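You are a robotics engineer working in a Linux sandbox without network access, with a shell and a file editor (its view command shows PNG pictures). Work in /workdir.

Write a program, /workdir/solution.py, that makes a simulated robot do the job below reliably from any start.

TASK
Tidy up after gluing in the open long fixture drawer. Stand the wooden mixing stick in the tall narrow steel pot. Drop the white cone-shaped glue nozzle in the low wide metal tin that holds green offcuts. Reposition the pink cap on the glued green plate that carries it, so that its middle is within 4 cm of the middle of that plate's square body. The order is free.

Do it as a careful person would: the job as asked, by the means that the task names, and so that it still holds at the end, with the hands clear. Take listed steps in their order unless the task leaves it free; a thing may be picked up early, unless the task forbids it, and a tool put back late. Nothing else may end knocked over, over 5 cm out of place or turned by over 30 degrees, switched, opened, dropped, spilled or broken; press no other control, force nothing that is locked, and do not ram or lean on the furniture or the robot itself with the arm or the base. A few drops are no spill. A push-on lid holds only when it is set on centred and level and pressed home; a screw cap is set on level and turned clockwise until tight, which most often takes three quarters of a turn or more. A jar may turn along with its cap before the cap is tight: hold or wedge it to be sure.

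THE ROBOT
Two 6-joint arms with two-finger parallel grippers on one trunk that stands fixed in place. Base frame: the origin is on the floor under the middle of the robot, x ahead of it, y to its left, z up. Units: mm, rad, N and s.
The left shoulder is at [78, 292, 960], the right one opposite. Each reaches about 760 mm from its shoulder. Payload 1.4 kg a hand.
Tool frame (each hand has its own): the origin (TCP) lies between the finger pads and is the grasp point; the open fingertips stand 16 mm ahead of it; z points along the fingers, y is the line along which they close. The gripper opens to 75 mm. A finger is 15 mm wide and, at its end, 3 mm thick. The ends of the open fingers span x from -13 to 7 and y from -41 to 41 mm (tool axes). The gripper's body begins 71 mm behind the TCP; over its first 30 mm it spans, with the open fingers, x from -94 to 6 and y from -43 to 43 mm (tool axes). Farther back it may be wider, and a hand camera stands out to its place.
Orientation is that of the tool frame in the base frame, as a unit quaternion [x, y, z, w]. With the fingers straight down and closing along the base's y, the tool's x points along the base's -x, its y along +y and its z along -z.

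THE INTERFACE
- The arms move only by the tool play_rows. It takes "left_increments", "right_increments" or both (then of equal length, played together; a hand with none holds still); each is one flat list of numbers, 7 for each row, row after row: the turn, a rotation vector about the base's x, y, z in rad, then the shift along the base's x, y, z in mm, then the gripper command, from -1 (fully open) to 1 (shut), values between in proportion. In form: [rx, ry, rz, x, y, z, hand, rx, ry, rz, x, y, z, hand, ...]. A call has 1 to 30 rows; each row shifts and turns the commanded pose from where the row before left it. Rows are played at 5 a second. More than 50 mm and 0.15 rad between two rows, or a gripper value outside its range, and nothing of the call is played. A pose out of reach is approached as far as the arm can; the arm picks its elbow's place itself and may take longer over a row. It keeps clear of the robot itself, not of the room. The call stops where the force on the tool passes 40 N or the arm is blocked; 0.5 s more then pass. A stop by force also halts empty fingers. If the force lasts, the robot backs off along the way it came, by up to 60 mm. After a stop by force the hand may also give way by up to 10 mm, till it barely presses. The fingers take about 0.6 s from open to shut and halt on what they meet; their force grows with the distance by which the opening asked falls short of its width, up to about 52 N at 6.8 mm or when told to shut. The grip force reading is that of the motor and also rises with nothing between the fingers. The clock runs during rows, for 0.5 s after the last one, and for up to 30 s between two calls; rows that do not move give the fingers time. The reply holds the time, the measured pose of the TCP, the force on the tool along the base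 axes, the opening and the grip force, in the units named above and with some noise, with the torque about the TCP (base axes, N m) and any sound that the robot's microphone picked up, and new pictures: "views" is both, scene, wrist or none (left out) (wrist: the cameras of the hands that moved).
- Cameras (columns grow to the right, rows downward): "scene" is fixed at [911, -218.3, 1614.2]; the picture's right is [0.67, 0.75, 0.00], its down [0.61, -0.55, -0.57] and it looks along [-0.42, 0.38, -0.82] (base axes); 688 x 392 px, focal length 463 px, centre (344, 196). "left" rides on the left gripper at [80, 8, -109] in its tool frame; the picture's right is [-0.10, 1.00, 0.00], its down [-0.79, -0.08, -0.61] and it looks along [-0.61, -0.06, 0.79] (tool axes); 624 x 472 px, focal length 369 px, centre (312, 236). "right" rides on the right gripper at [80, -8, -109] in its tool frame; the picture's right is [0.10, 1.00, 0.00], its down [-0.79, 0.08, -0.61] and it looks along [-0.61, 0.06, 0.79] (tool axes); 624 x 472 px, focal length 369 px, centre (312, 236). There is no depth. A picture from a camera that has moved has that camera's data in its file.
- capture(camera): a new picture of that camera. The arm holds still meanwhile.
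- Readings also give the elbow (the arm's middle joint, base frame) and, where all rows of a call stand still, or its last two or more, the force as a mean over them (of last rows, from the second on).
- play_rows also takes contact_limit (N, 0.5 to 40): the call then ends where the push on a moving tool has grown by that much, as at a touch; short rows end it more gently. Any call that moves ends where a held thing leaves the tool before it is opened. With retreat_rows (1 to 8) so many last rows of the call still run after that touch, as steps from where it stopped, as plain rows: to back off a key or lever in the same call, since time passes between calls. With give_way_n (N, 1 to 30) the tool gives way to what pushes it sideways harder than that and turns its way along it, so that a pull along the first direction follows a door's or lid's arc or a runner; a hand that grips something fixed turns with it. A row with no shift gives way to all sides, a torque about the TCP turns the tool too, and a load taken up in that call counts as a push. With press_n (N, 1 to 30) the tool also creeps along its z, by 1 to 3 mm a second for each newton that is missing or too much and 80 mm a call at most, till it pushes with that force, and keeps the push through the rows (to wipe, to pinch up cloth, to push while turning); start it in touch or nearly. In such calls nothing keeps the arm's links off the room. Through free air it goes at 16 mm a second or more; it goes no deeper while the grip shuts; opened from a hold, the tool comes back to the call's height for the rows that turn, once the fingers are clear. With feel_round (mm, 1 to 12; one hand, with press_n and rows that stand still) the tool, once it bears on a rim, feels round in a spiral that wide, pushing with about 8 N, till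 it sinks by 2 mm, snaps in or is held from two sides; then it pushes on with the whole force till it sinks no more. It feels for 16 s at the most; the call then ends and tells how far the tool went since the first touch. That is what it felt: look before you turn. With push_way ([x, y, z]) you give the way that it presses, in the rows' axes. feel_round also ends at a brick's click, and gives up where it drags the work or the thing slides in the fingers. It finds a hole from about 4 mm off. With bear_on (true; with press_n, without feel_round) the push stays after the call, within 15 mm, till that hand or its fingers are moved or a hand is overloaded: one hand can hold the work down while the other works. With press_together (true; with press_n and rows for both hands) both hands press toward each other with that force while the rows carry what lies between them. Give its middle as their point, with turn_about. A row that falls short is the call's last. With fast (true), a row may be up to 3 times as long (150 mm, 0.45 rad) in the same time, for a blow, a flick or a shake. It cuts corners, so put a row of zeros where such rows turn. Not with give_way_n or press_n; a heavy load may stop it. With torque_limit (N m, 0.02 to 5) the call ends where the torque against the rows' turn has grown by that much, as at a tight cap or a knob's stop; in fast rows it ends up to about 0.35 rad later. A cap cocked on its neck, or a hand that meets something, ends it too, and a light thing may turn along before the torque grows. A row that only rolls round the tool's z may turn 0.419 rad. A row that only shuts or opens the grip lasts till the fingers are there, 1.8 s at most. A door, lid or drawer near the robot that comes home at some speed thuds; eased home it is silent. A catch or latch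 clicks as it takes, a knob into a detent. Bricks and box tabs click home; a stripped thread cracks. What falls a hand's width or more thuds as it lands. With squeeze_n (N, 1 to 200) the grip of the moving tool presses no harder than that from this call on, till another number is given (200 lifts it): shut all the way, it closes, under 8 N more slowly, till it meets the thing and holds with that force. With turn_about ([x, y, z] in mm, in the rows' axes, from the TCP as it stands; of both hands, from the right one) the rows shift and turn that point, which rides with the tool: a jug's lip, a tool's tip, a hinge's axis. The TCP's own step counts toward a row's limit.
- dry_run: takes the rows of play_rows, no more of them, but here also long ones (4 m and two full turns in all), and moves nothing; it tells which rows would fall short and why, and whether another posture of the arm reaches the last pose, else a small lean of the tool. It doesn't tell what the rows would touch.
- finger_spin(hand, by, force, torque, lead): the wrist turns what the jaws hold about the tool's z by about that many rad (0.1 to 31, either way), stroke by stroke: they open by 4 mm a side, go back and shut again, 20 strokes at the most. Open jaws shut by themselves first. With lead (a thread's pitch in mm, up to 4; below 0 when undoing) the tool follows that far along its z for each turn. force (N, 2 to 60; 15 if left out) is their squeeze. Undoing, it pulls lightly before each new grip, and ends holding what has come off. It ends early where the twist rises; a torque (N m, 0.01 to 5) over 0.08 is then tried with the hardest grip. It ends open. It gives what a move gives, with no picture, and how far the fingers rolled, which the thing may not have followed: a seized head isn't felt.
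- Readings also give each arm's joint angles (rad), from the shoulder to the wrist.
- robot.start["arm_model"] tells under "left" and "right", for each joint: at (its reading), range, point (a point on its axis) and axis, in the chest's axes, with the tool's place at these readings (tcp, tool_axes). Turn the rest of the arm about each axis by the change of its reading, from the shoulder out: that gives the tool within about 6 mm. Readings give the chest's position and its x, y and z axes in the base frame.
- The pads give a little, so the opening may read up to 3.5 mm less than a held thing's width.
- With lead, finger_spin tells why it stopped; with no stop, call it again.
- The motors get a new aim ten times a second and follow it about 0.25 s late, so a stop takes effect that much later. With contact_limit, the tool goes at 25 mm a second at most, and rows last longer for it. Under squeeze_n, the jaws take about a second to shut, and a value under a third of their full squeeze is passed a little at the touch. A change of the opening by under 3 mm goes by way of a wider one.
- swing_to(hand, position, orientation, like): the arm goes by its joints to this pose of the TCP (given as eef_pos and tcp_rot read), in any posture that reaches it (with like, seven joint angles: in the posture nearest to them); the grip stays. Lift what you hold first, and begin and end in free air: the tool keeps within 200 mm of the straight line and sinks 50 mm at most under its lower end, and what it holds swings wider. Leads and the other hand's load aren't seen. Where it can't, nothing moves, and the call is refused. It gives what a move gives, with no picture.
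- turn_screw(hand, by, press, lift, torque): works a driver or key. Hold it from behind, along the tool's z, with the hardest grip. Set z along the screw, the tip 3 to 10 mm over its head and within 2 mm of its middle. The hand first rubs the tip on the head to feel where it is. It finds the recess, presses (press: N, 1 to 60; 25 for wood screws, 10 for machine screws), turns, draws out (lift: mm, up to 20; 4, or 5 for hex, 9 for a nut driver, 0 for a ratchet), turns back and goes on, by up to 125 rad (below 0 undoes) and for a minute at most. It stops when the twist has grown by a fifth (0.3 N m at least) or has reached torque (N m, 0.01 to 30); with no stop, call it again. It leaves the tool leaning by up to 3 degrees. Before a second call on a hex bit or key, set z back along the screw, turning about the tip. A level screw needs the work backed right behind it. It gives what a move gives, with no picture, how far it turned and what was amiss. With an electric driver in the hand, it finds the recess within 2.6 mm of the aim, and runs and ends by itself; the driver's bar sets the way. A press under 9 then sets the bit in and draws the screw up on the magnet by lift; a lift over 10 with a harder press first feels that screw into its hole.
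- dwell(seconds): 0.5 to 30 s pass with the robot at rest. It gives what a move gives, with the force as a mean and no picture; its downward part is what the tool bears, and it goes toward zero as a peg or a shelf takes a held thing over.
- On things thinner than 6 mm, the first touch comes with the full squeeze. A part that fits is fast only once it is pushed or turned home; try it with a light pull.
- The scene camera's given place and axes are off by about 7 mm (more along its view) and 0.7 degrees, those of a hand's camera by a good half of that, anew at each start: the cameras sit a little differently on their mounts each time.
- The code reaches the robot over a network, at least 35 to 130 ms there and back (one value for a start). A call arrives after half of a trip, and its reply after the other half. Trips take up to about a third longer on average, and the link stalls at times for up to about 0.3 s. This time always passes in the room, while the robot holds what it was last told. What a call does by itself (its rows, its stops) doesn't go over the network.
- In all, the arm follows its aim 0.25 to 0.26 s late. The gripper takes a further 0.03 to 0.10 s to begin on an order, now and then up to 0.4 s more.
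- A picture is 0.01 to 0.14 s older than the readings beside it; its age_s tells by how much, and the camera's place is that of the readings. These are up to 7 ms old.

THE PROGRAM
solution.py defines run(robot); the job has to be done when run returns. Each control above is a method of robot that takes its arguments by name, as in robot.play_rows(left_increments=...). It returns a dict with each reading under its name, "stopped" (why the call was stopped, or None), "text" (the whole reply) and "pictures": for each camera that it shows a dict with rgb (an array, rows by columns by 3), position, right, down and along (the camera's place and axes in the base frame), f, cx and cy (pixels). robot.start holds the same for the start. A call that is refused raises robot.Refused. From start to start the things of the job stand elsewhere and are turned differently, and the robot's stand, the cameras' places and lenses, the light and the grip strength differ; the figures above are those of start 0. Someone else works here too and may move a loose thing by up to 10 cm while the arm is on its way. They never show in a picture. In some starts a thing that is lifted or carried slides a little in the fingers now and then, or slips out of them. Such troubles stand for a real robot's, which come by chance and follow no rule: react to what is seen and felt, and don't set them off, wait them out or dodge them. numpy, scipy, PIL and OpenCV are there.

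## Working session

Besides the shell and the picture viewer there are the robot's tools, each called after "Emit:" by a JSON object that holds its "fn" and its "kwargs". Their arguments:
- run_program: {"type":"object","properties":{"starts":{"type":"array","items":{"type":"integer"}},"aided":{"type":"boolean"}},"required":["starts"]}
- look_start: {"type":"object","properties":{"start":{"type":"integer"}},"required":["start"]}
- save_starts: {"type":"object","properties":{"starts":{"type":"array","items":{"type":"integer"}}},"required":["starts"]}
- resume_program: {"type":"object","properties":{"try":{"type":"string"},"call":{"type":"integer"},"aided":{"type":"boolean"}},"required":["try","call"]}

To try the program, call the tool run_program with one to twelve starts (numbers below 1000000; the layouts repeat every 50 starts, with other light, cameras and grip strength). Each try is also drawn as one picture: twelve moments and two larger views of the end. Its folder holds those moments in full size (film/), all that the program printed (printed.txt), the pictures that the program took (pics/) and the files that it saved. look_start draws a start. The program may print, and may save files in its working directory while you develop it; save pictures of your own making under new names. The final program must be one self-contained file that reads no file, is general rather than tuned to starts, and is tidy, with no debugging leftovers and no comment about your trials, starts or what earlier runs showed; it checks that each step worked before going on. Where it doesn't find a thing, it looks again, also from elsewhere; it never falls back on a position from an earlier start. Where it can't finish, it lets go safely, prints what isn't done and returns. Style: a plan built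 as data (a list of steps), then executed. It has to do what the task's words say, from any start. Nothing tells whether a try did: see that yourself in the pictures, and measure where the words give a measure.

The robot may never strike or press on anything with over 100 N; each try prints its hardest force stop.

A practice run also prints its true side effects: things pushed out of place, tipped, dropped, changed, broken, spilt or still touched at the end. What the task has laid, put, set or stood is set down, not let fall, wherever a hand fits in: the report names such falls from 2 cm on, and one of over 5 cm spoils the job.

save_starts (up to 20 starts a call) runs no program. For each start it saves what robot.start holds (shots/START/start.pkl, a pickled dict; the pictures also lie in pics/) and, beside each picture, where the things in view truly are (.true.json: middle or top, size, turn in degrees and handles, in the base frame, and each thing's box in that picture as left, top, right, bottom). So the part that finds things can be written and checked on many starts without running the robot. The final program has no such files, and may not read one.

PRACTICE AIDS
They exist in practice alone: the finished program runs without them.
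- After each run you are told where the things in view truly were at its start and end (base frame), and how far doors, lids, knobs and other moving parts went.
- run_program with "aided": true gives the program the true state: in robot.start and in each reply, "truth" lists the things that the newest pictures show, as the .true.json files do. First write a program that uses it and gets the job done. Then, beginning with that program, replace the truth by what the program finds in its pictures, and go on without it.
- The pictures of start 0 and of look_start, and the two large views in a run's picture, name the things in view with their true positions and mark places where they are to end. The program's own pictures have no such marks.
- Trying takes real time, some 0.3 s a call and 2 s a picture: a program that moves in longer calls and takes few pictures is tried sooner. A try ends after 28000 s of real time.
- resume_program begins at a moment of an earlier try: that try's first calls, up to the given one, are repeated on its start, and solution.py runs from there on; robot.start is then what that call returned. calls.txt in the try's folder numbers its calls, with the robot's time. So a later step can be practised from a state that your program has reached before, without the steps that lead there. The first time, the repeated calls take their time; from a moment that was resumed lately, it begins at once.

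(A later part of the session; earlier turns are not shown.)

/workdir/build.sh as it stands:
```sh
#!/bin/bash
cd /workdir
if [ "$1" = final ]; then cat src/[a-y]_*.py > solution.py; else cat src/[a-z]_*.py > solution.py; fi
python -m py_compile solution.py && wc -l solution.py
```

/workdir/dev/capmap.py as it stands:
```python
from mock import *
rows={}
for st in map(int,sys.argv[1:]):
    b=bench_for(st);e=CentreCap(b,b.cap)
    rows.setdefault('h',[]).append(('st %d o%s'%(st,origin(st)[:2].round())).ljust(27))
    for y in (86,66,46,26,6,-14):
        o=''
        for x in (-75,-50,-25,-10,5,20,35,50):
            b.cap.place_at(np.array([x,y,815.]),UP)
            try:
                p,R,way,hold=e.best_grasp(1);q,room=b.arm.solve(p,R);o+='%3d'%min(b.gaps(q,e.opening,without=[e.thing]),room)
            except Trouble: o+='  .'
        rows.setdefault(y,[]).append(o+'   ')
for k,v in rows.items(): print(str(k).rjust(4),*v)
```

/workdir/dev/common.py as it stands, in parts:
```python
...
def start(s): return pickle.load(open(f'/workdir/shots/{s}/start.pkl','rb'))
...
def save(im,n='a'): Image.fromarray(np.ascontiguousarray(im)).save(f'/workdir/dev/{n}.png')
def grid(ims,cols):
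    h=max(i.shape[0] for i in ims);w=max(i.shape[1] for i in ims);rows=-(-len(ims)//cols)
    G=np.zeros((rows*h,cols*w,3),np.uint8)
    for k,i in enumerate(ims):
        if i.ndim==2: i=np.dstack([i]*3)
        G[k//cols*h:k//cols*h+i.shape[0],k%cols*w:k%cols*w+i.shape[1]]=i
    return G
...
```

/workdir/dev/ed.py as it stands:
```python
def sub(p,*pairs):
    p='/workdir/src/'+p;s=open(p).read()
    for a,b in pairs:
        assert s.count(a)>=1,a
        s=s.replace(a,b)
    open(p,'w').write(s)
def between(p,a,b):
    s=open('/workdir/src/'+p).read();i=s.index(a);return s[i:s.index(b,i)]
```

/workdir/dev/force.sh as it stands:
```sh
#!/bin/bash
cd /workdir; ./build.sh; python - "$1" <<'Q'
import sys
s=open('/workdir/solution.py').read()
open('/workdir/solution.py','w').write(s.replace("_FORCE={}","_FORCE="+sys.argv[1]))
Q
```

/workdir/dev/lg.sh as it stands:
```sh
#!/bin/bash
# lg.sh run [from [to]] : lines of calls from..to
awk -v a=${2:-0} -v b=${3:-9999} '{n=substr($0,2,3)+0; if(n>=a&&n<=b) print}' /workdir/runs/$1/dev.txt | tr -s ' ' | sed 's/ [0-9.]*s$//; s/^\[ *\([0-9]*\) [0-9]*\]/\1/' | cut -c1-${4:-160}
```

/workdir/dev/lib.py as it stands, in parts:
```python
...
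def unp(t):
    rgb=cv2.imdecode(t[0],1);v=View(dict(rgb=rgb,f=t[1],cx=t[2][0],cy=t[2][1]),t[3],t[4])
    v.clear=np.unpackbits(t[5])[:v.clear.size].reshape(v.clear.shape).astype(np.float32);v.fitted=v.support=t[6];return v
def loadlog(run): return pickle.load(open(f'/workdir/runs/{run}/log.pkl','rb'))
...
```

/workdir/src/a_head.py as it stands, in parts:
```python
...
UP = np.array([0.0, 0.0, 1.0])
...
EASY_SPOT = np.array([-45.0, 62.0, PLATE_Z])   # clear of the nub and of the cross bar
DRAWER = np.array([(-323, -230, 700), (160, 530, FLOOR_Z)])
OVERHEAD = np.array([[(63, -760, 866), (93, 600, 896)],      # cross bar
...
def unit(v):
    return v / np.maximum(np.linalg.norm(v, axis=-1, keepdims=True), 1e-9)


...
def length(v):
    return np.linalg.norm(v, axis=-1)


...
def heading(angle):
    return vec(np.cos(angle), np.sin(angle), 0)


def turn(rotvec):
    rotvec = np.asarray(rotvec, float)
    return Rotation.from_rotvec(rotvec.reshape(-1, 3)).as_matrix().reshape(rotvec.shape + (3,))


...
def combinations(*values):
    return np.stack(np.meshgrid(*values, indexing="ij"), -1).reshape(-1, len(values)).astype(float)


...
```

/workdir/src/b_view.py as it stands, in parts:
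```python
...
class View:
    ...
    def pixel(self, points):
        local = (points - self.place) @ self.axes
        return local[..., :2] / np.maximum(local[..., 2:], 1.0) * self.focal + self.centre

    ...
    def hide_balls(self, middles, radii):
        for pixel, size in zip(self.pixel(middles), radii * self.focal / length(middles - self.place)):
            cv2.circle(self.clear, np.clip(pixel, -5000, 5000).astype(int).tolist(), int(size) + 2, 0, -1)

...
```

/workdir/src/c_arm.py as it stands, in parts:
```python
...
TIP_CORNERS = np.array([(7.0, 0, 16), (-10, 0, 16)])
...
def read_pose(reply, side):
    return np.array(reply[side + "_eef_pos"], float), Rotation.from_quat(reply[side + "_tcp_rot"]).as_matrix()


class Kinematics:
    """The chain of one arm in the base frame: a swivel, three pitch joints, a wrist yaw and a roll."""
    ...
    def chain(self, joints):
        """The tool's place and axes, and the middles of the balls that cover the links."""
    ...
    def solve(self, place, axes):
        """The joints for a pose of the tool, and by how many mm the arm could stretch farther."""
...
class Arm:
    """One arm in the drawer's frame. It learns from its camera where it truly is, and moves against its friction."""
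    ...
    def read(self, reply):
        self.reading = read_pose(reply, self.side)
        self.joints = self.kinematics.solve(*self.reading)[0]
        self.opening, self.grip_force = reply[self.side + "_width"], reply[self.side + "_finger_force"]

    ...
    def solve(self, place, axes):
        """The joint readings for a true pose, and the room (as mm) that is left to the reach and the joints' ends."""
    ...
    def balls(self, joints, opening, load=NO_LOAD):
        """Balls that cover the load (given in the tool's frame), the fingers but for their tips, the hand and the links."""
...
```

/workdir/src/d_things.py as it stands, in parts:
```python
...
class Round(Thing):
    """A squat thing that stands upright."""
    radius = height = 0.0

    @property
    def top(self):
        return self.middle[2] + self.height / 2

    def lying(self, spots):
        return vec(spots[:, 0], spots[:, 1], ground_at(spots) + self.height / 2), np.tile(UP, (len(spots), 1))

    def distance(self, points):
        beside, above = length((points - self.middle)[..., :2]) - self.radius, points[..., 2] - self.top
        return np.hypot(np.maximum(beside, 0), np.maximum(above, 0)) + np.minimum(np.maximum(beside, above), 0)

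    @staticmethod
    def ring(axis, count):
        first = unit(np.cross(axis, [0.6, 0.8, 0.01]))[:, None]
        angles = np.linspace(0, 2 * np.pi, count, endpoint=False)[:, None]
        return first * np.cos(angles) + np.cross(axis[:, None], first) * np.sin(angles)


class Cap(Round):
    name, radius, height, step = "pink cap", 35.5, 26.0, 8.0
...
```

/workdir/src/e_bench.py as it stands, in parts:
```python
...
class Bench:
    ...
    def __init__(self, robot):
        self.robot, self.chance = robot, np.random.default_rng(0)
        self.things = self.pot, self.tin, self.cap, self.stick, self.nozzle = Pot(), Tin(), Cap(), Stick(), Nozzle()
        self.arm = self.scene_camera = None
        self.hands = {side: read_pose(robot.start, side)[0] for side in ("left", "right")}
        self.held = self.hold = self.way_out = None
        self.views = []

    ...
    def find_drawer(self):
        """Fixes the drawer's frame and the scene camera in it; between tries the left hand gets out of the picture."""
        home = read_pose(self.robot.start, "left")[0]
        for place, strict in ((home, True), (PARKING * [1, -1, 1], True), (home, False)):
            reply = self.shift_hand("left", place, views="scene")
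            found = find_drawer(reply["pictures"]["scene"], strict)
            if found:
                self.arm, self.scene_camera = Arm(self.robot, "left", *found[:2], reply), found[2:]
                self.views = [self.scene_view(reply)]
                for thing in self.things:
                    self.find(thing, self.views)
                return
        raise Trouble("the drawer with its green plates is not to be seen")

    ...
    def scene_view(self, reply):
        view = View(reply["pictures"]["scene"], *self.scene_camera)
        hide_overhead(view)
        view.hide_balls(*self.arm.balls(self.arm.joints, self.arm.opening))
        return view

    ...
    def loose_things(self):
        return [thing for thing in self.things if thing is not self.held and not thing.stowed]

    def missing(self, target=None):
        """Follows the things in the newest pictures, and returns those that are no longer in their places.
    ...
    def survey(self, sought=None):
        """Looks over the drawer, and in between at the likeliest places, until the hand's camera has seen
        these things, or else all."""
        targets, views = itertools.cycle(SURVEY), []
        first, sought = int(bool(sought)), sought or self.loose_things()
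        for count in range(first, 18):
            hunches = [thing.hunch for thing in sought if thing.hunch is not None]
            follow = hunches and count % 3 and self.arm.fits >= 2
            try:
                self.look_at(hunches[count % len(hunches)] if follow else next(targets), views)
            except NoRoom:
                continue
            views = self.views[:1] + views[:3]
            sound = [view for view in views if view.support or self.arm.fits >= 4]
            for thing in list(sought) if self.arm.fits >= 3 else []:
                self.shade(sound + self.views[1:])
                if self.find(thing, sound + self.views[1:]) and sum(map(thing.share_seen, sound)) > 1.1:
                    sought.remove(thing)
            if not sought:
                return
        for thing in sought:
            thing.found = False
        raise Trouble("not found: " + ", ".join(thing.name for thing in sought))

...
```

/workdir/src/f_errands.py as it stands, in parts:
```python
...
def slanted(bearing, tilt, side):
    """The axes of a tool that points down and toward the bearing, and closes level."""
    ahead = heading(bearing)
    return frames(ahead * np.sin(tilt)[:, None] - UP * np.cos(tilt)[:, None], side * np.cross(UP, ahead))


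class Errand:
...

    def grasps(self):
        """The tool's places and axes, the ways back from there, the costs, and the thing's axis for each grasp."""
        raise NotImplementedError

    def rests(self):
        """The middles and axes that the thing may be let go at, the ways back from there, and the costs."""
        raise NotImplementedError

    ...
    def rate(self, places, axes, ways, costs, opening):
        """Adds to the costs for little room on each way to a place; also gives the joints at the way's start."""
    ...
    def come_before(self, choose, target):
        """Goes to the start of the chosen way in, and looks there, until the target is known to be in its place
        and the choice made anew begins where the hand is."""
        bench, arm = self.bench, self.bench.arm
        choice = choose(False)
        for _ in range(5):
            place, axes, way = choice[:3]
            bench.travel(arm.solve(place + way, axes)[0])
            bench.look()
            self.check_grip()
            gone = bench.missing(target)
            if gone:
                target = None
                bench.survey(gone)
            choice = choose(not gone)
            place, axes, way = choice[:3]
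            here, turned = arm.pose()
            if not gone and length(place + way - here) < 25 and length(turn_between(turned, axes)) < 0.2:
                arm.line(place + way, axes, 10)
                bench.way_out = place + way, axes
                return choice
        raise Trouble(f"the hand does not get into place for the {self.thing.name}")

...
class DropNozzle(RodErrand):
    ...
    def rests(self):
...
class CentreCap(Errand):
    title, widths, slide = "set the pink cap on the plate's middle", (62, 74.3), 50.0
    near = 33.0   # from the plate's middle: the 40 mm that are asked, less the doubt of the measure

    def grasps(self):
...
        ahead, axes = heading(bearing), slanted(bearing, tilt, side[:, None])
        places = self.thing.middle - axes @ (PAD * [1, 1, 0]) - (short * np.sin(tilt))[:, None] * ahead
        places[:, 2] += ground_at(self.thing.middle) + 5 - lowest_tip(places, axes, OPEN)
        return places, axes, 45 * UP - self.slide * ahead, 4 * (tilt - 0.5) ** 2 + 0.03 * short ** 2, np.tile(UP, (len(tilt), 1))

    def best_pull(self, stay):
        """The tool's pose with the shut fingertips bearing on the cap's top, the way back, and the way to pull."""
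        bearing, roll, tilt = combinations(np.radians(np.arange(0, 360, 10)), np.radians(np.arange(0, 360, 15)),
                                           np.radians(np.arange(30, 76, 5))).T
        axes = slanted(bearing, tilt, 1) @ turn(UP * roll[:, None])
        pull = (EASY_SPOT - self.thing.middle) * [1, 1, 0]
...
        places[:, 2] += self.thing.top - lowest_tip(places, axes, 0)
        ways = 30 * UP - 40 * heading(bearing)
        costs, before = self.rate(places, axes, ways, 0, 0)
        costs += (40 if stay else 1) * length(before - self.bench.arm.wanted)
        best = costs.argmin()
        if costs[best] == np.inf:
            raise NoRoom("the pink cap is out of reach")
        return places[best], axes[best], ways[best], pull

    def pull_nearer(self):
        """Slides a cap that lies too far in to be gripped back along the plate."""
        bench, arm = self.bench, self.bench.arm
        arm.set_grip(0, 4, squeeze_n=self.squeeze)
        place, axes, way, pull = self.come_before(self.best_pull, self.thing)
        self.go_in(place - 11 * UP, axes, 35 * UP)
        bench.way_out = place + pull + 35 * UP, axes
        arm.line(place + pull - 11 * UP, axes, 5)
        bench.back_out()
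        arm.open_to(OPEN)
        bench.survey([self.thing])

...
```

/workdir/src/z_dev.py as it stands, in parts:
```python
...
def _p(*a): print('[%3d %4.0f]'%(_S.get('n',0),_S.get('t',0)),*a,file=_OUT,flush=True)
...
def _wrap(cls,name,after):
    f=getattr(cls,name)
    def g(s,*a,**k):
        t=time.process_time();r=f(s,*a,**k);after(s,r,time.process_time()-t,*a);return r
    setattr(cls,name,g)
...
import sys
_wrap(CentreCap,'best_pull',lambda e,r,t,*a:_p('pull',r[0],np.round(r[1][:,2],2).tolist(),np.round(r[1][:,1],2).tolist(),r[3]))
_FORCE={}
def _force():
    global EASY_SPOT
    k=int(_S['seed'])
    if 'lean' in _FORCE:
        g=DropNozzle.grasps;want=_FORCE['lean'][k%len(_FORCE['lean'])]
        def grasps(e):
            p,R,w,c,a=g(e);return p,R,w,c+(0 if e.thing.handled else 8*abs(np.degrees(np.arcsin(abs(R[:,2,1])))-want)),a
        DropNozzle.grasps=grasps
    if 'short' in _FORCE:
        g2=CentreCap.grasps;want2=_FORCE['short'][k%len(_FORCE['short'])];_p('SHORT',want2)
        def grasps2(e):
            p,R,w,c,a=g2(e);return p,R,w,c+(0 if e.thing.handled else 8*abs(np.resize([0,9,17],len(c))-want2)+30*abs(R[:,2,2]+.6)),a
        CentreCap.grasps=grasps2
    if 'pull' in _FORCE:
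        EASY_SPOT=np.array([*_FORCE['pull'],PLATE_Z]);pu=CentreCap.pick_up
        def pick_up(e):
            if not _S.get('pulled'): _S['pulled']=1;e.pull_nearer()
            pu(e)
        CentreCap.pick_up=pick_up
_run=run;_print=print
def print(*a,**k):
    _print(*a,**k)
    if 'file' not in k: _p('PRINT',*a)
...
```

```bash
cd /workdir && python - <<'P'
import sys;sys.path.insert(0,'dev')
from ed import sub
sub('e_bench.py',
("        self.arm = self.scene_camera = None\n","        self.arm = self.idle_arm = self.scene_camera = None\n"),
('''                self.arm, self.scene_camera = Arm(self.robot, "left", *found[:2], reply), found[2:]
''','''                self.arm, self.idle_arm = (Arm(self.robot, side, *found[:2], reply) for side in ("left", "right"))
                self.scene_camera = found[2:]
'''),
("        view.hide_balls(*self.arm.balls(self.arm.joints, self.arm.opening))\n","        for arm in (self.arm, self.idle_arm):\n            view.hide_balls(*arm.balls(arm.joints, arm.opening))\n"),
("first, sought = int(bool(sought)), sought or self.loose_things()","first, sought = int(bool(sought)), list(sought or self.loose_things())"))
sub('f_errands.py',
('''        choice = choose(False)
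        for _ in range(5):
''','''        choice, unmoved = choose(False), []
        for _ in range(6):
'''),
('''            gone = bench.missing(target)
            if gone:
                target = None
                bench.survey(gone)
''','''            gone = {thing: thing.middle for thing in bench.missing(target) if thing not in unmoved}
            if gone:
                bench.survey(gone)
                unmoved += [thing for thing, middle in gone.items() if length(thing.middle - middle) < 6]
'''))
P
cd dev; python - <<'P'
from lib import *
for st in (0,3,6,24,18):
    s=start(st);k=Kinematics(s,'right');q=k.solve(*read_pose(s,'right'))[0];print(st,k.chain(q)[2][0].round(),s['right_elbow'],k.chain(q)[0]-s['right_eef_pos'])
ims=[]
for run,i in(('030_start51',11),('031_start53',None),('030_start73',None)):
    L=loadlog(run)
    best=min(range(len(L)),key=lambda j:length(L[j]['views'][0][3]-L[j]['truth']['pink cap'][0])+1e4*(L[j]['held'] is not None or abs(unp(L[j]['views'][0]).pixel(L[j]['truth']['pink cap'][0])-[312,170]).max()>130))
    v=unp(L[best]['views'][0]);u=v.pixel(L[best]['truth']['pink cap'][0]).astype(int)
    im=np.pad(v.rgb,((150,150),(150,150),(0,0)))[u[1]+30:u[1]+270,u[0]+30:u[0]+270];ims.append(cv2.resize(im,None,fx=2,fy=2,interpolation=cv2.INTER_CUBIC))
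save(grid(ims,3))
P
```

```text
0 [ 121. -245. 1216.] [118.8, -247.4, 1214.4] [ 0. -0.  0.]
3 [ 117. -300. 1222.] [116.9, -300.4, 1221.4] [ 0.  0. -0.]
6 [ 288. -300. 1123.] [286.9, -300.0, 1123.4] [ 0. -0.  0.]
24 [ 116. -300. 1222.] [116.7, -297.3, 1223.8] [0. 0. 0.]
18 [ 106. -262. 1221.] [108.2, -262.5, 1219.8] [0. 0. 0.]
```

View /workdir/dev/a.png

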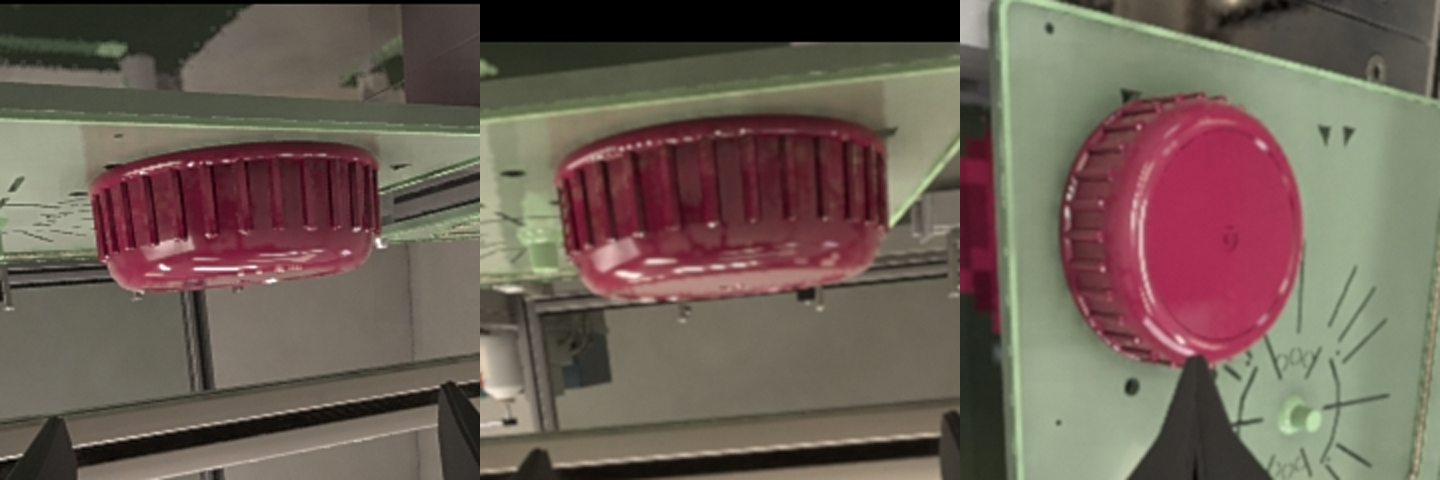

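```bash
cd /workdir && python - <<'P'
import sys;sys.path.insert(0,'dev')
from ed import sub
sub('f_errands.py',("place - 11 * UP, axes, 35","place - self.press * UP, axes, 35"),("place + pull - 11 * UP","place + pull - self.press * UP"),
("    near = 33.0 ","    press = 5.0\n    near = 33.0 "))
sub('z_dev.py',("            if not _S.get('pulled'): _S['pulled']=1;e.pull_nearer()\n",
'''            global EASY_SPOT
            for i,d in enumerate([] if _S.get('pulled') else [3,3,5,5,7,7,9,2]):
                _S['pulled']=1;e.press=d;EASY_SPOT=e.thing.middle+[[-36,0,0],[30,-20,0],[-36,0,0],[0,-36,0]][0 if e.thing.middle[0]>-60 else 1];_p('PRESS',d);e.pull_nearer()
'''))
P
dev/force.sh "{'pull':(-70,35)}"
```

```text
1606 solution.py
```

Emit:
{"fn": "run_program", "kwargs": {"starts": [68,52], "aided": true}}

```text
start 68: the program ran to its end; ended at 568 s after 221 calls; force stops 0; side effects: none; picture: runs/032_start68/film.png
truly, at the start (base frame, mm): mixing stick middle [552.0, -50.0, 808.0], turned -45.0 degrees; stick pot middle [380.0, -14.0, 797.0], turned 129.0 degrees; glue nozzle middle [516.0, 89.0, 767.0], turned -45.0 degrees; scrap tin middle [677.0, 228.0, 785.0], turned -141.0 degrees; pink cap middle [688.0, 61.0, 815.0], turned -45.0 degrees; glued right-hand green plate middle [654.0, -58.0, 805.0], turned -45.0 degrees
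truly, at the end (base frame, mm): mixing stick middle [397.0, -10.0, 831.0], turned 99.0 degrees; stick pot middle [380.0, -14.0, 797.0], turned 129.0 degrees; glue nozzle middle [677.0, 229.0, 789.0], turned -97.0 degrees; scrap tin middle [677.0, 228.0, 785.0], turned -140.0 degrees; pink cap middle [676.0, -20.0, 815.0], turned -64.0 degrees; glued right-hand green plate middle [653.0, -58.0, 805.0], turned -45.0 degrees; long fixture drawer middle [697.0, 173.0, 752.0], slid to 420.0 (shut 0.0, open 420.0); glued left-hand green plate middle [948.0, 236.0, 805.0], turned -45.0 degrees
truly, parts that move: long fixture drawer slides from 0 (shut) to 420 (open) mm: 420 at the start, 420 to 420 on the way, 420 at the end
all done

start 52: the program ran to its end; ended at 507 s after 202 calls; force stops 0; side effects: none; picture: runs/032_start52/film.png
truly, at the start (base frame, mm): mixing stick middle [482.0, 20.0, 808.0], turned -45.0 degrees; stick pot middle [391.0, 74.0, 797.0], turned -58.0 degrees; glue nozzle middle [445.0, 160.0, 767.0], turned -45.0 degrees; scrap tin middle [586.0, 286.0, 785.0], turned -120.0 degrees; pink cap middle [618.0, 132.0, 815.0], turned -45.0 degrees; glued right-hand green plate middle [583.0, 13.0, 805.0], turned -45.0 degrees; short fixture drawer middle [485.0, -498.0, 750.0], slid to 0.0 (shut 0.0, open 420.0); glued left-hand green plate middle [594.0, -571.0, 805.0], turned -45.0 degrees; sprue offcut middle [577.0, 271.0, 779.0], turned -120.0 degrees; sprue offcut middle [577.0, 302.0, 779.0], turned -120.0 degrees; sprue offcut middle [604.0, 286.0, 779.0], turned -120.0 degrees; long fixture drawer middle [627.0, 244.0, 752.0], slid to 420.0 (shut 0.0, open 420.0)
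truly, at the end (base frame, mm): mixing stick middle [381.0, 60.0, 831.0], turned -34.0 degrees; stick pot middle [391.0, 74.0, 797.0], turned -58.0 degrees; glue nozzle middle [585.0, 290.0, 790.0], turned -106.0 degrees; scrap tin middle [586.0, 286.0, 785.0], turned -120.0 degrees; pink cap middle [615.0, 40.0, 815.0], turned -23.0 degrees; glued right-hand green plate middle [584.0, 13.0, 805.0], turned -45.0 degrees; sprue offcut middle [577.0, 271.0, 779.0], turned -120.0 degrees; sprue offcut middle [605.0, 286.0, 779.0], turned -120.0 degrees; sprue offcut middle [577.0, 302.0, 779.0], turned -120.0 degrees; long fixture drawer middle [627.0, 244.0, 752.0], slid to 420.0 (shut 0.0, open 420.0); short fixture drawer middle [485.0, -498.0, 750.0], slid to 0.0 (shut 0.0, open 420.0); glued left-hand green plate middle [594.0, -571.0, 805.0], turned -45.0 degrees; glued left-hand green plate middle [878.0, 307.0, 805.0], turned -45.0 degrees
truly, parts that move: short fixture drawer slides from 0 (shut) to 420 (open) mm: 0 at the start, 0 to 0 on the way, 0 at the end; long fixture drawer slides from 0 (shut) to 420 (open) mm: 420 at the start, 420 to 420 on the way, 420 at the end
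all done
```

```bash
cd /workdir && for d in runs/032_*; do echo == $d; grep -E "TRUE|pull|PRINT|REPLY|MISS|PRESS" $d/dev.txt | tr -s ' ' | cut -c1-110 | awk '{ if ($0 ~ / pull /) {last=$0} else {if(last) print last; last=""; print}}' ; done
```

```text
== runs/032_start52
[ 35 122] PRESS 3
[ 38 135] pull [-62.8 62.2 843.1] [0.38, 0.32, -0.87] [0.66, 0.56, 0.5] [ 28.8 -19.9 0. ]
[ 42 144] TRUE moved pink cap [-59.8 70.2 815. ] -> [-50.6 66.7 815. ] [0. 0. 1.]
[ 48 156] PRESS 3
[ 51 167] pull [-60.1 59.5 846.8] [0.2, 0.54, -0.82] [0.95, 0.09, 0.29] [-35.9 0.1 0. ]
[ 58 178] TRUE moved pink cap [-50.6 66.7 815. ] -> [-54.9 66.7 815. ] [0. 0. 1.]
[ 64 191] PRESS 5
[ 67 201] pull [-69.7 61.6 844.4] [0.44, 0.37, -0.82] [0.22, 0.84, 0.5] [-36. -0.7 0. ]
[ 72 212] TRUE moved pink cap [-54.2 67.4 815. ] -> [-72.5 70.2 815. ] [0. 0. 1.]
[ 78 225] PRESS 5
[ 82 238] pull [-70.3 60.6 846.8] [0.17, 0.47, -0.87] [0.96, 0.11, 0.25] [ 30.7 -19.9 0. ]
[ 86 246] TRUE moved pink cap [-72.5 70.2 815. ] -> [-57.7 63.9 815. ] [0. 0. 1.]
[ 95 261] PRESS 7
[ 98 272] pull [-72.6 68.4 845. ] [0.54, -0.2, -0.82] [0.79, 0.47, 0.41] [-33. -0.6 0. ]
[103 282] TRUE moved pink cap [-56.3 63.9 815. ] -> [-72.5 61.7 815. ] [0. 0. 1.]
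[109 294] PRESS 7
[112 306] pull [-74.2 50.6 842.5] [0.29, 0.5, -0.82] [0.41, 0.71, 0.57] [ 31.4 -19.6 0. ]
[117 315] TRUE moved pink cap [-72.5 61.7 815. ] -> [-47.8 49.7 815. ] [0. 0. 1.]
[123 329] PRESS 9
[126 339] pull [-63. 47.6 845.2] [0.47, 0.17, -0.87] [0.33, 0.87, 0.35] [-34.6 -0.1 0. ]
[130 347] TRUE moved pink cap [-45.7 50.4 815. ] -> [-72.5 51.8 815. ] [0. 0. 1.]
[137 361] PRESS 2
[140 372] pull [-70.6 42. 846.8] [0.17, 0.47, -0.87] [0.96, 0.11, 0.25] [ 30.6 -19.7 0. ]
[161 412] TRUE moved pink cap [-73.2 51.1 815. ] -> [-69.7 54.7 815. ] [0. 0. 1.]
[202 507] PRINT all done
== runs/032_start68
[ 23 83] TRUE moved glue nozzle [-201.5 -32.3 767. ] -> [-204.4 -33.7 767. ] [ 0. -1. -0.1]
[ 37 114] PRESS 3
[ 40 128] pull [-68.4 63.1 839.2] [0.77, 0.28, -0.57] [0.54, 0.2, 0.82] [ 29.6 -20.9 0. ]
[ 45 137] TRUE moved pink cap [-60.1 69.5 815. ] -> [-55.2 68.8 815. ] [0. 0. 1.]
[ 52 154] PRESS 3
[ 55 164] pull [-70.9 60.8 840.2] [0.66, 0.38, -0.64] [-0.56, -0.32, -0.77] [-35.4 0.3 0. ]
[ 59 173] TRUE moved pink cap [-55.2 68.8 815. ] -> [-60.1 68.1 815. ] [0. 0. 1.]
[ 67 192] PRESS 5
[ 71 204] pull [-78.7 65. 840.2] [0.72, 0.26, -0.64] [0.6, 0.22, 0.77] [-34.4 -0.2 0. ]
[ 82 230] PRESS 5
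[ 85 240] pull [-68. 58.6 842.1] [0.72, 0.26, -0.64] [-0.49, -0.46, -0.74] [ 30.3 -19.6 0. ]
[ 90 250] TRUE moved pink cap [-62.2 67.4 815. ] -> [-55.9 65.3 815. ] [0. 0. 1.]
[ 99 270] PRESS 7
[102 280] pull [-73.8 60.5 842.1] [0.66, 0.38, -0.64] [0.67, 0.09, 0.74] [-34.7 0. 0. ]
[106 288] TRUE moved pink cap [-55.9 65.3 815. ] -> [-60.1 65.3 815. ] [0. 0. 1.]
[112 299] PRESS 7
[116 310] pull [-79. 66.9 841.5] [0.77, 0.0, -0.64] [0.62, 0.26, 0.74] [-34.6 0. 0. ]
[130 339] PRESS 9
[133 349] pull [-64.3 52.6 840.2] [0.59, 0.49, -0.64] [-0.49, -0.41, -0.77] [ 30. -19.4 0. ]
[137 358] TRUE moved pink cap [-61.5 65.3 815. ] -> [-57.3 63.9 815. ] [0. 0. 1.]
[145 376] PRESS 2
[150 388] pull [-77.3 58.9 842.1] [0.66, 0.38, -0.64] [0.67, 0.09, 0.74] [-34.5 -0.3 0. ]
[155 397] TRUE moved pink cap [-60.1 63.9 815. ] -> [-65.8 63.9 815. ] [0. 0. 1.]
[196 487] TRUE moved mixing stick [ -77.8 -105.1 808. ] -> [ -73.5 -105.1 811. ] [-0. -1. -0.1]
[201 502] MISSING ['steel pot']
[210 537] MISSING ['steel pot']
[221 568] PRINT all done
```

```bash
cd /workdir && python - <<'P'
import sys;sys.path.insert(0,'dev')
from ed import sub,between
sub('f_errands.py',
('''        bearing, roll, tilt = combinations(np.radians(np.arange(0, 360, 10)), np.radians(np.arange(0, 360, 15)),
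                                           np.radians(np.arange(30, 76, 5))).T
        axes = slanted(bearing, tilt, 1) @ turn(UP * roll[:, None])
        pull = (EASY_SPOT - self.thing.middle) * [1, 1, 0]
        places = self.thing.middle + 6 * unit(pull) - axes @ TIP_CORNERS.mean(0)
''','''        bearing, side, tilt, short = self.stances([2, 14]).T
        axes, pull = slanted(bearing, tilt, side[:, None]), (EASY_SPOT - self.thing.middle) * [1, 1, 0]
        places = self.thing.middle + short[:, None] * unit(pull) - axes @ TIP_CORNERS.mean(0)
'''),
("self.rate(places, axes, ways, 0, 0)","self.rate(places, axes, ways, 4 * tilt ** 2 + 0.3 * short, 0)"),
('''    def grasps(self):
        bearing, side, tilt, short = combinations(np.radians(np.arange(0, 360, 7.5)), [-1, 1], np.radians(np.arange(5, 71, 5)), [0, 9, 17]).T
''','''    @staticmethod
    def stances(shorts):
        """Bearings, sides and tilts of the tool, each with these distances by which it stops short of the cap's middle."""
        return combinations(np.radians(np.arange(0, 360, 7.5)), [-1, 1], np.radians(np.arange(5, 76, 5)), shorts)

    def grasps(self):
        bearing, side, tilt, short = self.stances([0, 9, 17]).T
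'''),
("    press = 5.0\n","    press = 8.0   # how far below the cap's top the fingertips are aimed to drag it\n"))
sub('z_dev.py',("[3,3,5,5,7,7,9,2]","[8,8,8]"))
P
dev/force.sh "{'pull':(-70,35)}"; cd dev; python - <<'P'
s=open('capmap.py').read().replace("except Trouble: o+='  .'","""except Trouble:
                try: e.best_pull(0);o+='  p'
                except Trouble: o+='  .'""")
open('capmap.py','w').write(s)
P
OMP_NUM_THREADS=1 python capmap.py 1 8 5
```

```text
1609 solution.py
   h st 1 o[717.   5.]           st 8 o[681. -31.]           st 5 o[681.  40.]          
  86  11 11  8  p  p  p  .  .     12 11 11 11  6  p  p  .     12 12 12 11  8  0  p  .   
  66  11 11 11  4  p  p  .  .     12 12 11  9  7  0  p  .     12 12 12 11 10  8  p  .   
  46  11 11 11  9  2  p  .  .     12 12 11  9  9  0  p  .     12 12 12 12 10  8  p  p   
  26  11 11 11 11  4  p  p  .     10 12 12  9  9  6  p  .     13 13 12 12  8  8  p  p   
   6  11  7  9 11  9  3  p  .      8 11 11 11  9  6  p  .     14 11 12 12 11  7  1  p   
 -14  10  9 10 11 11  6  p  .      8 12 12 12 11 10  p  .     13 12 13 12 11  9  3  p   
```

Emit:
{"fn": "run_program", "kwargs": {"starts": [71], "aided": true}}

```text
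start 71: the program ran to its end; ended at 445 s after 162 calls; force stops 0; side effects: none; picture: runs/033_start71/film.png
truly, at the start (base frame, mm): mixing stick middle [588.0, -15.0, 808.0], turned -45.0 degrees; stick pot middle [470.0, 14.0, 797.0], turned 103.0 degrees; glue nozzle middle [551.0, 125.0, 767.0], turned -45.0 degrees; scrap tin middle [771.0, 333.0, 785.0], turned 178.0 degrees; pink cap middle [724.0, 97.0, 815.0], turned -45.0 degrees; glued right-hand green plate middle [689.0, -22.0, 805.0], turned -45.0 degrees
truly, at the end (base frame, mm): mixing stick middle [473.0, -2.0, 832.0], turned 35.0 degrees; stick pot middle [470.0, 14.0, 797.0], turned 103.0 degrees; glue nozzle middle [771.0, 334.0, 789.0], turned -61.0 degrees; scrap tin middle [771.0, 333.0, 785.0], turned 178.0 degrees; pink cap middle [717.0, 6.0, 815.0], turned -41.0 degrees; glued right-hand green plate middle [691.0, -22.0, 805.0], turned -45.0 degrees; long fixture drawer middle [733.0, 209.0, 752.0], slid to 419.9 (shut 0.0, open 420.0); sprue offcut middle [780.0, 317.0, 779.0], turned 178.0 degrees; sprue offcut middle [782.0, 352.0, 780.0], turned 178.0 degrees; rubber stamp middle [265.0, -640.0, 799.0], turned -40.0 degrees; glued left-hand green plate middle [984.0, 272.0, 805.0], turned -45.0 degrees
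truly, parts that move: long fixture drawer slides from 0 (shut) to 420 (open) mm: 420 at the start, 419.9 to 420 on the way, 419.9 at the end
all done
```

```bash
cd /workdir && for d in runs/033_*; do echo == $d; grep -E "TRUE|pull|PRINT|REPLY|MISS|PRESS" $d/dev.txt | tr -s ' ' | cut -c1-110 | awk '{ if ($0 ~ / pull /) {last=$0} else {if(last) print last; last=""; print}}' ; done; python - <<'P'
import pickle,numpy as np,re
np.set_printoptions(precision=1,suppress=True,linewidth=200)
run='033_start71'
n=int([l for l in open('runs/%s/dev.txt'%run) if ' pull ' in l][-1][1:4])
for f in pickle.load(open('runs/%s/fric.pkl'%run,'rb')):
    if n+2<=f['n']<=n+7: print(f['n'],f['t'],'miss',f['miss'],'off',f['offset'][:3],'F',f['force'])
P
```

```text
== runs/033_start71
[ 32 123] MISSING ['scrap tin']
[ 55 189] PRESS 8
[ 58 203] pull [-76.9 62.1 842.1] [0.8, 0.33, -0.5] [-0.38, 0.92, 0.0] [ 33.4 -19.2 0. ]
[ 72 237] PRESS 8
[ 75 250] pull [-79.6 64.2 842.1] [0.8, 0.33, -0.5] [-0.38, 0.92, 0.0] [-30.2 0.1 0. ]
[ 90 277] PRESS 8
[ 93 291] pull [-77.4 62.3 842.1] [0.8, 0.33, -0.5] [-0.38, 0.92, 0.0] [ 34.9 -20.4 0. ]
[ 98 301] TRUE moved pink cap [-60.1 69. 815. ] -> [-55.9 69. 815. ] [0. 0. 1.]
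[115 342] TRUE moved pink cap [-58. 69.7 815. ] -> [-56.6 74. 815. ] [0. 0. 1.]
[147 404] TRUE moved mixing stick [ -76.4 -104.2 808. ] -> [ -73.5 -104.2 809. ] [-0. -1. 0.]
[162 445] PRINT all done
95 295.3 miss [ 2.  -0.8 -1.7] off [-0.3  0.6  2.7] F [-8.6, 1.4, 0.6]
96 296.3 miss [ 0.3 -0.1 -0.7] off [ 0.1 -0.4  1.8] F [-6.5, 3.6, 1.1]
97 298.0 miss [-1.8 -1.3 -5.4] off [ 0.2 -0.5  1.5] F [1.3, 0.6, 1.0]
98 300.6 miss [-2.5 -1.6 -5.1] off [-0.9 -0.4 -1.2] F [-8.0, 3.4, 2.4]
99 302.5 miss [1.4 1.9 8. ] off [-2.3 -0.1 -3.8] F [-2.8, 1.8, -2.7]
100 304.5 miss [1.4 1.3 6.3] off [-1.2  0.1  0.2] F [3.9, -0.9, -1.4]
```

```bash
cd /workdir && python - <<'P'
import sys;sys.path.insert(0,'dev')
from ed import sub,between
sub('f_errands.py',(between('f_errands.py','    def best_pull','    def rests(self):\n        spots'),''),
(between('f_errands.py','    @staticmethod\n    def stances','        ahead, axes = heading(bearing), slanted'),
'''    def grasps(self):
        """At the end of the arm's reach the fingers may stop a little short of the cap's middle."""
        bearing, side, tilt, short = combinations(np.radians(np.arange(0, 360, 7.5)), [-1, 1],
                                                  np.radians(np.arange(5, 71, 5)), [0, 9, 17]).T
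'''),
("    press = 8.0   # how far below the cap's top the fingertips are aimed to drag it\n",""))
sub('a_head.py',(between('a_head.py','EASY_SPOT','DRAWER ='),''))
sub('z_dev.py',(between('z_dev.py',"    if 'pull' in _FORCE","_run=run"),''),(between('z_dev.py',"_wrap(CentreCap,'best_pull'","_FORCE={}"),''),("    global EASY_SPOT\n",""))
P
./build.sh; tail -32 src/f_errands.py; dev/lg.sh 033_start71 26 40 130 | grep -v miss
```

```text
1559 solution.py

        return self.is_in_vessel(combinations(*[np.arange(-24, 25, 4)] * 4), [4] * 4, inside)


class CentreCap(Errand):
    title, widths, slide = "set the pink cap on the plate's middle", (62, 74.3), 50.0
    near = 33.0   # from the plate's middle: the 40 mm that are asked, less the doubt of the measure

    def grasps(self):
        """At the end of the arm's reach the fingers may stop a little short of the cap's middle."""
        bearing, side, tilt, short = combinations(np.radians(np.arange(0, 360, 7.5)), [-1, 1],
                                                  np.radians(np.arange(5, 71, 5)), [0, 9, 17]).T
        ahead, axes = heading(bearing), slanted(bearing, tilt, side[:, None])
        places = self.thing.middle - axes @ (PAD * [1, 1, 0]) - (short * np.sin(tilt))[:, None] * ahead
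        places[:, 2] += ground_at(self.thing.middle) + 5 - lowest_tip(places, axes, OPEN)
        return places, axes, 45 * UP - self.slide * ahead, 4 * (tilt - 0.5) ** 2 + 0.03 * short ** 2, np.tile(UP, (len(tilt), 1))

    def rests(self):
        spots = NUB + combinations([-17, -9, 0, 9], [-12, -4, 4])
        middles, axes = self.thing.lying(spots)
        gaps = np.min([np.full(len(spots), 99)] + [thing.distance(middles) - self.thing.radius for thing in self.bench.loose_things()
                                                   if thing is not self.thing and thing.middle is not None], 0)
        costs = np.where(gaps > 4, 0.1 * length(spots) + 0.1 * length(spots - NUB), np.inf)
        return middles + UP, axes, np.tile(36 * UP, (len(spots), 1)), costs

    def is_in_place(self):
        bench = self.bench
        bench.look_at(UP * PLATE_Z)
        bench.shade(bench.views)
        return bench.find(self.thing, bench.views) and length(self.thing.middle[:2]) < self.near


28 grip 0 -> 20.2
30 put [-181.5 274.8 832.9] z [0.46, 0.85, -0.26] axis [-0.62, -0.17, -0.77] gap 9 room 21
32 look 8 sup 92 fits 9 [-180 271 891]
32 MISSING ['scrap tin']
37 look 9 sup 92 fits 10 [-245 255 943]
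37 search_over scrap tin 2 0.50 err [-0.8 1.2 0. ] 0deg
40 look 10 sup 107 fits 11 [-240 177 975]
40 search_over scrap tin 3 0.48 err [-0.8 1.2 0. ] 0deg
```

```bash
cd /workdir && cat src/b_view.py
```

```text
# ---------------------------------------------------------------- pictures

def ramp(value, low, high):
    return np.clip((value - low) / (high - low), 0, 1).astype(np.float32)


class View:
    """A picture, with its camera's place and axes (right, down, along) and the parts that are hidden."""

    def __init__(self, picture, place=None, axes=None):
        self.rgb = np.asarray(picture["rgb"])
        self.focal, self.centre = picture["f"], np.array([picture["cx"], picture["cy"]], float)
        self.place = np.array(picture["position"], float) if place is None else place
        self.axes = np.array([picture["right"], picture["down"], picture["along"]]).T if axes is None else axes
        self.clear = np.ones(self.rgb.shape[:2], np.float32)
        self.depth = np.full_like(self.clear, 3000)
        self.joints, self.support = None, 0

    def pixel(self, points):
        local = (points - self.place) @ self.axes
        return local[..., :2] / np.maximum(local[..., 2:], 1.0) * self.focal + self.centre

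    def shift(self, change):
        """Turns and shifts the camera by a little, in its own axes."""
        self.place, self.axes = self.place + self.axes @ change[3:], self.axes @ turn(change[:3])

    @staticmethod
    def sample(image, pixels):
        flat = np.clip(pixels.reshape(-1, 2) - 0.5, -9, 9999).astype(np.float32)
        padded = np.resize(flat, (len(flat) // 1024 + 1, 1024, 2))
        values = cv2.remap(image, padded, None, cv2.INTER_LINEAR).reshape((-1,) + image.shape[2:])
        return values[:len(flat)].reshape(pixels.shape[:-1] + image.shape[2:])

    def at(self, image, points):
        return self.sample(image, self.pixel(points))

    def hide(self, corners, border):
        hull = cv2.convexHull(np.clip(self.pixel(corners), -5000, 5000).astype(np.int32))
        cv2.fillConvexPoly(self.clear, hull, 0)
        cv2.polylines(self.clear, [hull], True, 0, 2 * border)

    def hide_balls(self, middles, radii):
        for pixel, size in zip(self.pixel(middles), radii * self.focal / length(middles - self.place)):
            cv2.circle(self.clear, np.clip(pixel, -5000, 5000).astype(int).tolist(), int(size) + 2, 0, -1)

    @cached_property
    def colour(self):
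        """The picture without its colour cast."""
        image = self.rgb.astype(np.float32)
        logs = np.log(image[(image.max(-1) < 235) & (image.min(-1) > 20)])
        cast = np.exp(-np.median(logs - logs.mean(-1, keepdims=True), 0))
        return image * (cast + (1 - cast) * ramp(image.min(-1, keepdims=True), 215, 245))

    @cached_property
    def green(self):
        r, g, b = np.moveaxis(self.colour, -1, 0)
        excess = g - 0.7 * r - 0.3 * b
        bright = g[(excess > 12) & (g > 70)]
        usual = np.median(bright) if len(bright) > 200 else 150
        glare = ramp(b, 225, 245) * (1 - ramp(g - b, 0, 5))
        return ramp(excess / usual, 0, 0.09) * ramp(g / usual, 0.5, 1.0) * (1 - glare)

    @cached_property
    def pink(self):
        r, g, b = np.moveaxis(self.colour, -1, 0)
        return ramp((r - g) / (r + 30), 0.05, 0.3) * ramp((b - g) / (r + 30), -0.02, 0.06)

    @cached_property
    def wood(self):
        r, g, b = np.moveaxis(self.colour, -1, 0)
        return ramp((r - b) / (r + 30), 0.05, 0.3) * ramp((r - g) / (r + 30), -0.04, 0.08) * ramp(g - b, 0, 12)

    @cached_property
    def light(self):
        return np.log(self.colour.mean(-1) + 15)

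    @cached_property
    def tint(self):
        return np.ptp(self.colour, axis=-1) / (self.colour.max(-1) + 15)

    @cached_property
    def white(self):
        return ramp(self.light - np.median(self.light), -0.1, 0.4) * (1 - ramp(self.tint, 0.08, 0.16)) * (1 - self.green)

    @cached_property
    def near_green(self):
        r, g, b = np.moveaxis(cv2.blur(self.colour, (2, 2)), -1, 0)
        return cv2.dilate(ramp((g - np.maximum(r, b)) / (g + 20), 0.04, 0.09), np.ones((5, 5), np.uint8))

    def shade(self, vessels):
        """Works out how far each ray gets past the plates, their blocks and the walls of these vessels."""
        rays = (combinations(*map(np.arange, self.clear.shape))[:, ::-1] + 0.5 - self.centre) / self.focal
        rays = unit(np.c_[rays, np.ones(len(rays))] @ self.axes.T)
        depth = (PLATE_Z - self.place[2]) / np.minimum(rays[:, 2], -1e-3)
        level = self.place + rays * depth[:, None]
        depth[(ground_at(level) == FLOOR_Z) & (box_distance(level - 6 * UP, BLOCKS) > 0)] = 3000
        for vessel in vessels:
            offset, flat = (vessel.middle - self.place)[:2], dot(rays[:, :2], rays[:, :2]) + 1e-9
            nearest = rays[:, :2] @ offset / flat
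            square = nearest ** 2 - (offset @ offset - vessel.radius ** 2) / flat
            for side in (-1, 1):
                hit = nearest + side * np.sqrt(np.maximum(square, 0))
                depth = np.where((square > 0) & (hit < depth) & (self.place[2] + hit * rays[:, 2] < vessel.top), hit, depth)
        self.depth = cv2.erode(depth.reshape(self.clear.shape).astype(np.float32), np.ones((3, 3), np.uint8))

    def seen(self, pixels, distances):
        """Whether things at these pixels and distances are in sight."""
        return self.sample(self.clear, pixels) * (self.sample(self.depth, pixels) > distances - 6)


def plate_edges(view):
    """Points along the plates' outlines as this camera sees them, with the way along and the way out."""
    points, along = [], []
    for plate in PLATES:
        for a, b in zip(plate, np.roll(plate, -1, 0)):
            steps = np.arange(7, length(b - a) - 6, 7)[:, None]
            points += [(*p, PLATE_Z) for p in a + unit(b - a) * steps]
            along += [(*unit(b - a), 0)] * len(steps)
    points, along = np.array(points), np.array(along)
    out = np.cross(UP, along)
    points[dot(view.place - points, out) > 0, 2] -= 2
    return points, along, out


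def edge_probes(view, field, edges, reach, strict):
    """For each edge point near the part in sight: how its pixel moves outward with the camera, how steeply the
    field falls at the returned steps along its normal, and where it goes on. If strict, mere lines don't count."""
    points, along, out = edges
    ahead = (points - view.place) @ view.axes[:, 2] > 50
    points, along, out = points[ahead], along[ahead], out[ahead]
    pixels, local = view.pixel(points), (points - view.place) @ view.axes
    normal = unit(view.pixel(points + along) - pixels)[:, ::-1] * [1, -1]
    normal *= np.sign(dot(view.pixel(points + out) - pixels, normal))[:, None]
    pull = np.c_[normal, -dot(normal, local[:, :2] / local[:, 2:])] * view.focal / local[:, 2:]
    steps = np.arange(-reach - 5, reach + 28, 0.25)
    probes = pixels[:, None] + normal[:, None] * steps[:, None]
    values = view.sample(field, probes)
    clear = (minimum_filter1d(view.sample(view.clear, probes), 17, axis=1) > 0.99) & (abs(steps) <= reach)
    fall = np.clip(-10 * gaussian_filter1d(values, 4, axis=1, order=1), 0, 1.2) * clear
    fall *= 1 - strict * ramp(np.roll(uniform_filter1d(values, 97, axis=1), -60, 1), 0.2, 0.5)
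    goes_on = strict * ramp(np.roll(minimum_filter1d(values, 25, axis=1), -8, 1), 0.4, 0.8) * clear
    used = clear.any(1)
    return np.c_[np.cross(pull, local), -pull][used], steps, fall[used], goes_on[used]


def fit_camera(view, field, edges, spread, strict=True):
    """Moves the view's camera so that the edges lie where the field falls off.
    spread is the covariance of that move beforehand. Returns the move, its covariance afterwards
    and the number of points that support it, or None if the edges don't fit."""
    before, firmness, chance = (view.place, view.axes), np.linalg.inv(spread), np.random.default_rng(0)
    slope, steps, fall, goes_on = edge_probes(view, field, edges, 90, strict)
    if len(slope) < 15:
        return None
    worth = np.minimum(fall, 0.6) - 0.3 * goes_on
    elite = chance.multivariate_normal(np.zeros(6), 1.5 * spread, 8000)
    needed = np.interp(np.median((elite @ slope.T).std(0)), [8, 20], [15, 45])
    for _ in range(10):
        width = max(np.median((elite @ slope.T).std(0)) / 3, 1)
        trials = np.r_[elite, chance.multivariate_normal(elite.mean(0), 1.5 * np.cov(elite.T), 2500)]
        index = np.clip((trials @ slope.T - steps[0]) * 4 + 0.5, 0, len(steps) - 1).astype(int)
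        gain = maximum_filter1d(worth, int(8 * width) + 1, axis=1)[np.arange(len(slope)), index]
        elite = trials[np.argsort(0.2 * dot(trials @ firmness, trials) - gain.sum(1))[:120]]
    move = elite[0]
    for reach in (6, 4, 2.5):
        view.shift(move)
        slope, steps, fall, goes_on = edge_probes(view, field, edges, reach, strict)
        view.place, view.axes = before
        best = (fall * np.exp(-0.25 * (steps / reach) ** 2)).argmax(1)
        found = fall.max(1, initial=0) > 0.25
        slope, wanted = slope[found], steps[best][found] + slope[found] @ move
        for _ in range(5):
            weight = 0.3 / (1 + (slope @ move - wanted) ** 2)
            left = np.linalg.inv(slope.T * weight @ slope + firmness)
            move = left @ (slope.T * weight @ wanted)
    support = (abs(slope @ move - wanted) < 1.5).sum() - 2 * goes_on[:, abs(steps).argmin()].sum()
    if support < max(needed, 0.4 * len(found)) or move @ firmness @ move > 45:
        return None
    view.shift(move)
    return move, left, support


def find_drawer(picture, strict):
    """The drawer's origin and axes in the base frame, and the camera's place and axes in the drawer's frame,
    from the plates and the cap; None if they aren't seen."""
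    view, cell, low, size, half = View(picture), 6.0, np.array([-400.0, -1300.0]), 440, 110
    ground = low + cell * combinations(np.arange(size), np.arange(size))
    points = np.c_[ground, np.full(len(ground), PLATE_Z)]
    field = view.at(np.maximum(view.green, view.pink) - 0.3, points).reshape(size, size)
    pink = view.at(view.pink, points).reshape(size, size)
    best, origin, axes = 0.15, None, None
    for yaw in np.radians(np.arange(-120, 120, 3)):
        shape = np.zeros((2 * half + 1, 2 * half + 1), np.float32)
        for plate in PLATES:
            corners = plate @ turn(UP * yaw)[:2, :2].T / cell + half
            cv2.fillPoly(shape, [np.round(corners[:, ::-1] * 16).astype(np.int32)], 1, shift=4)
        pattern = (3 * shape - 2 * cv2.dilate(shape, np.ones((9, 9), np.uint8))) / shape.sum()
        scores = cv2.matchTemplate(field, pattern, cv2.TM_CCORR)
        scores *= ramp(cv2.matchTemplate(pink, shape, cv2.TM_CCORR) * cell ** 2, 500, 1800)
        at = np.r_[low + cell * (np.array(np.unravel_index(scores.argmax(), scores.shape)) + half), 0]
        if scores.max() > best and at @ heading(yaw) > 0:
            best, origin, axes = scores.max(), at, turn(UP * yaw)
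    if origin is None:
        return None
    given = View(picture)
    view.place, view.axes = (view.place - origin) @ axes, axes.T @ view.axes
    hide_overhead(view)
    if not fit_camera(view, view.green, plate_edges(view), fixed_camera_spread(view, 0.03, 6), strict):
        return None
    axes = turn(UP * turn_between(view.axes, given.axes)[2])
    ray = given.axes @ view.axes.T @ (UP * PLATE_Z - view.place)
    return given.place + ray * (PLATE_Z - given.place[2]) / ray[2] - UP * PLATE_Z, axes, view.place, view.axes


def fixed_camera_spread(view, yaw, shift):
    """The covariance of a fixed camera's pose, when the drawer's is known to this yaw and shift."""
    ways = np.array([np.r_[UP, np.cross(UP, view.place)] * yaw, [0, 0, 0, shift, 0, 0], [0, 0, 0, 0, shift, 0]])
    ways = (ways.reshape(3, 2, 3) @ view.axes).reshape(3, 6)
    return ways.T @ ways + np.diag([0.01, 0.01, 0.01, 4, 4, 8]) ** 2


def hide_overhead(view):
    for box in OVERHEAD:
        corners = combinations(*box.T)
        slices = np.concatenate([np.linspace(a, b, 12) for a in corners for b in corners])
        ahead = slices[(slices - view.place) @ view.axes[:, 2] > 60]
        if len(ahead):
            view.hide(ahead, 3)
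```

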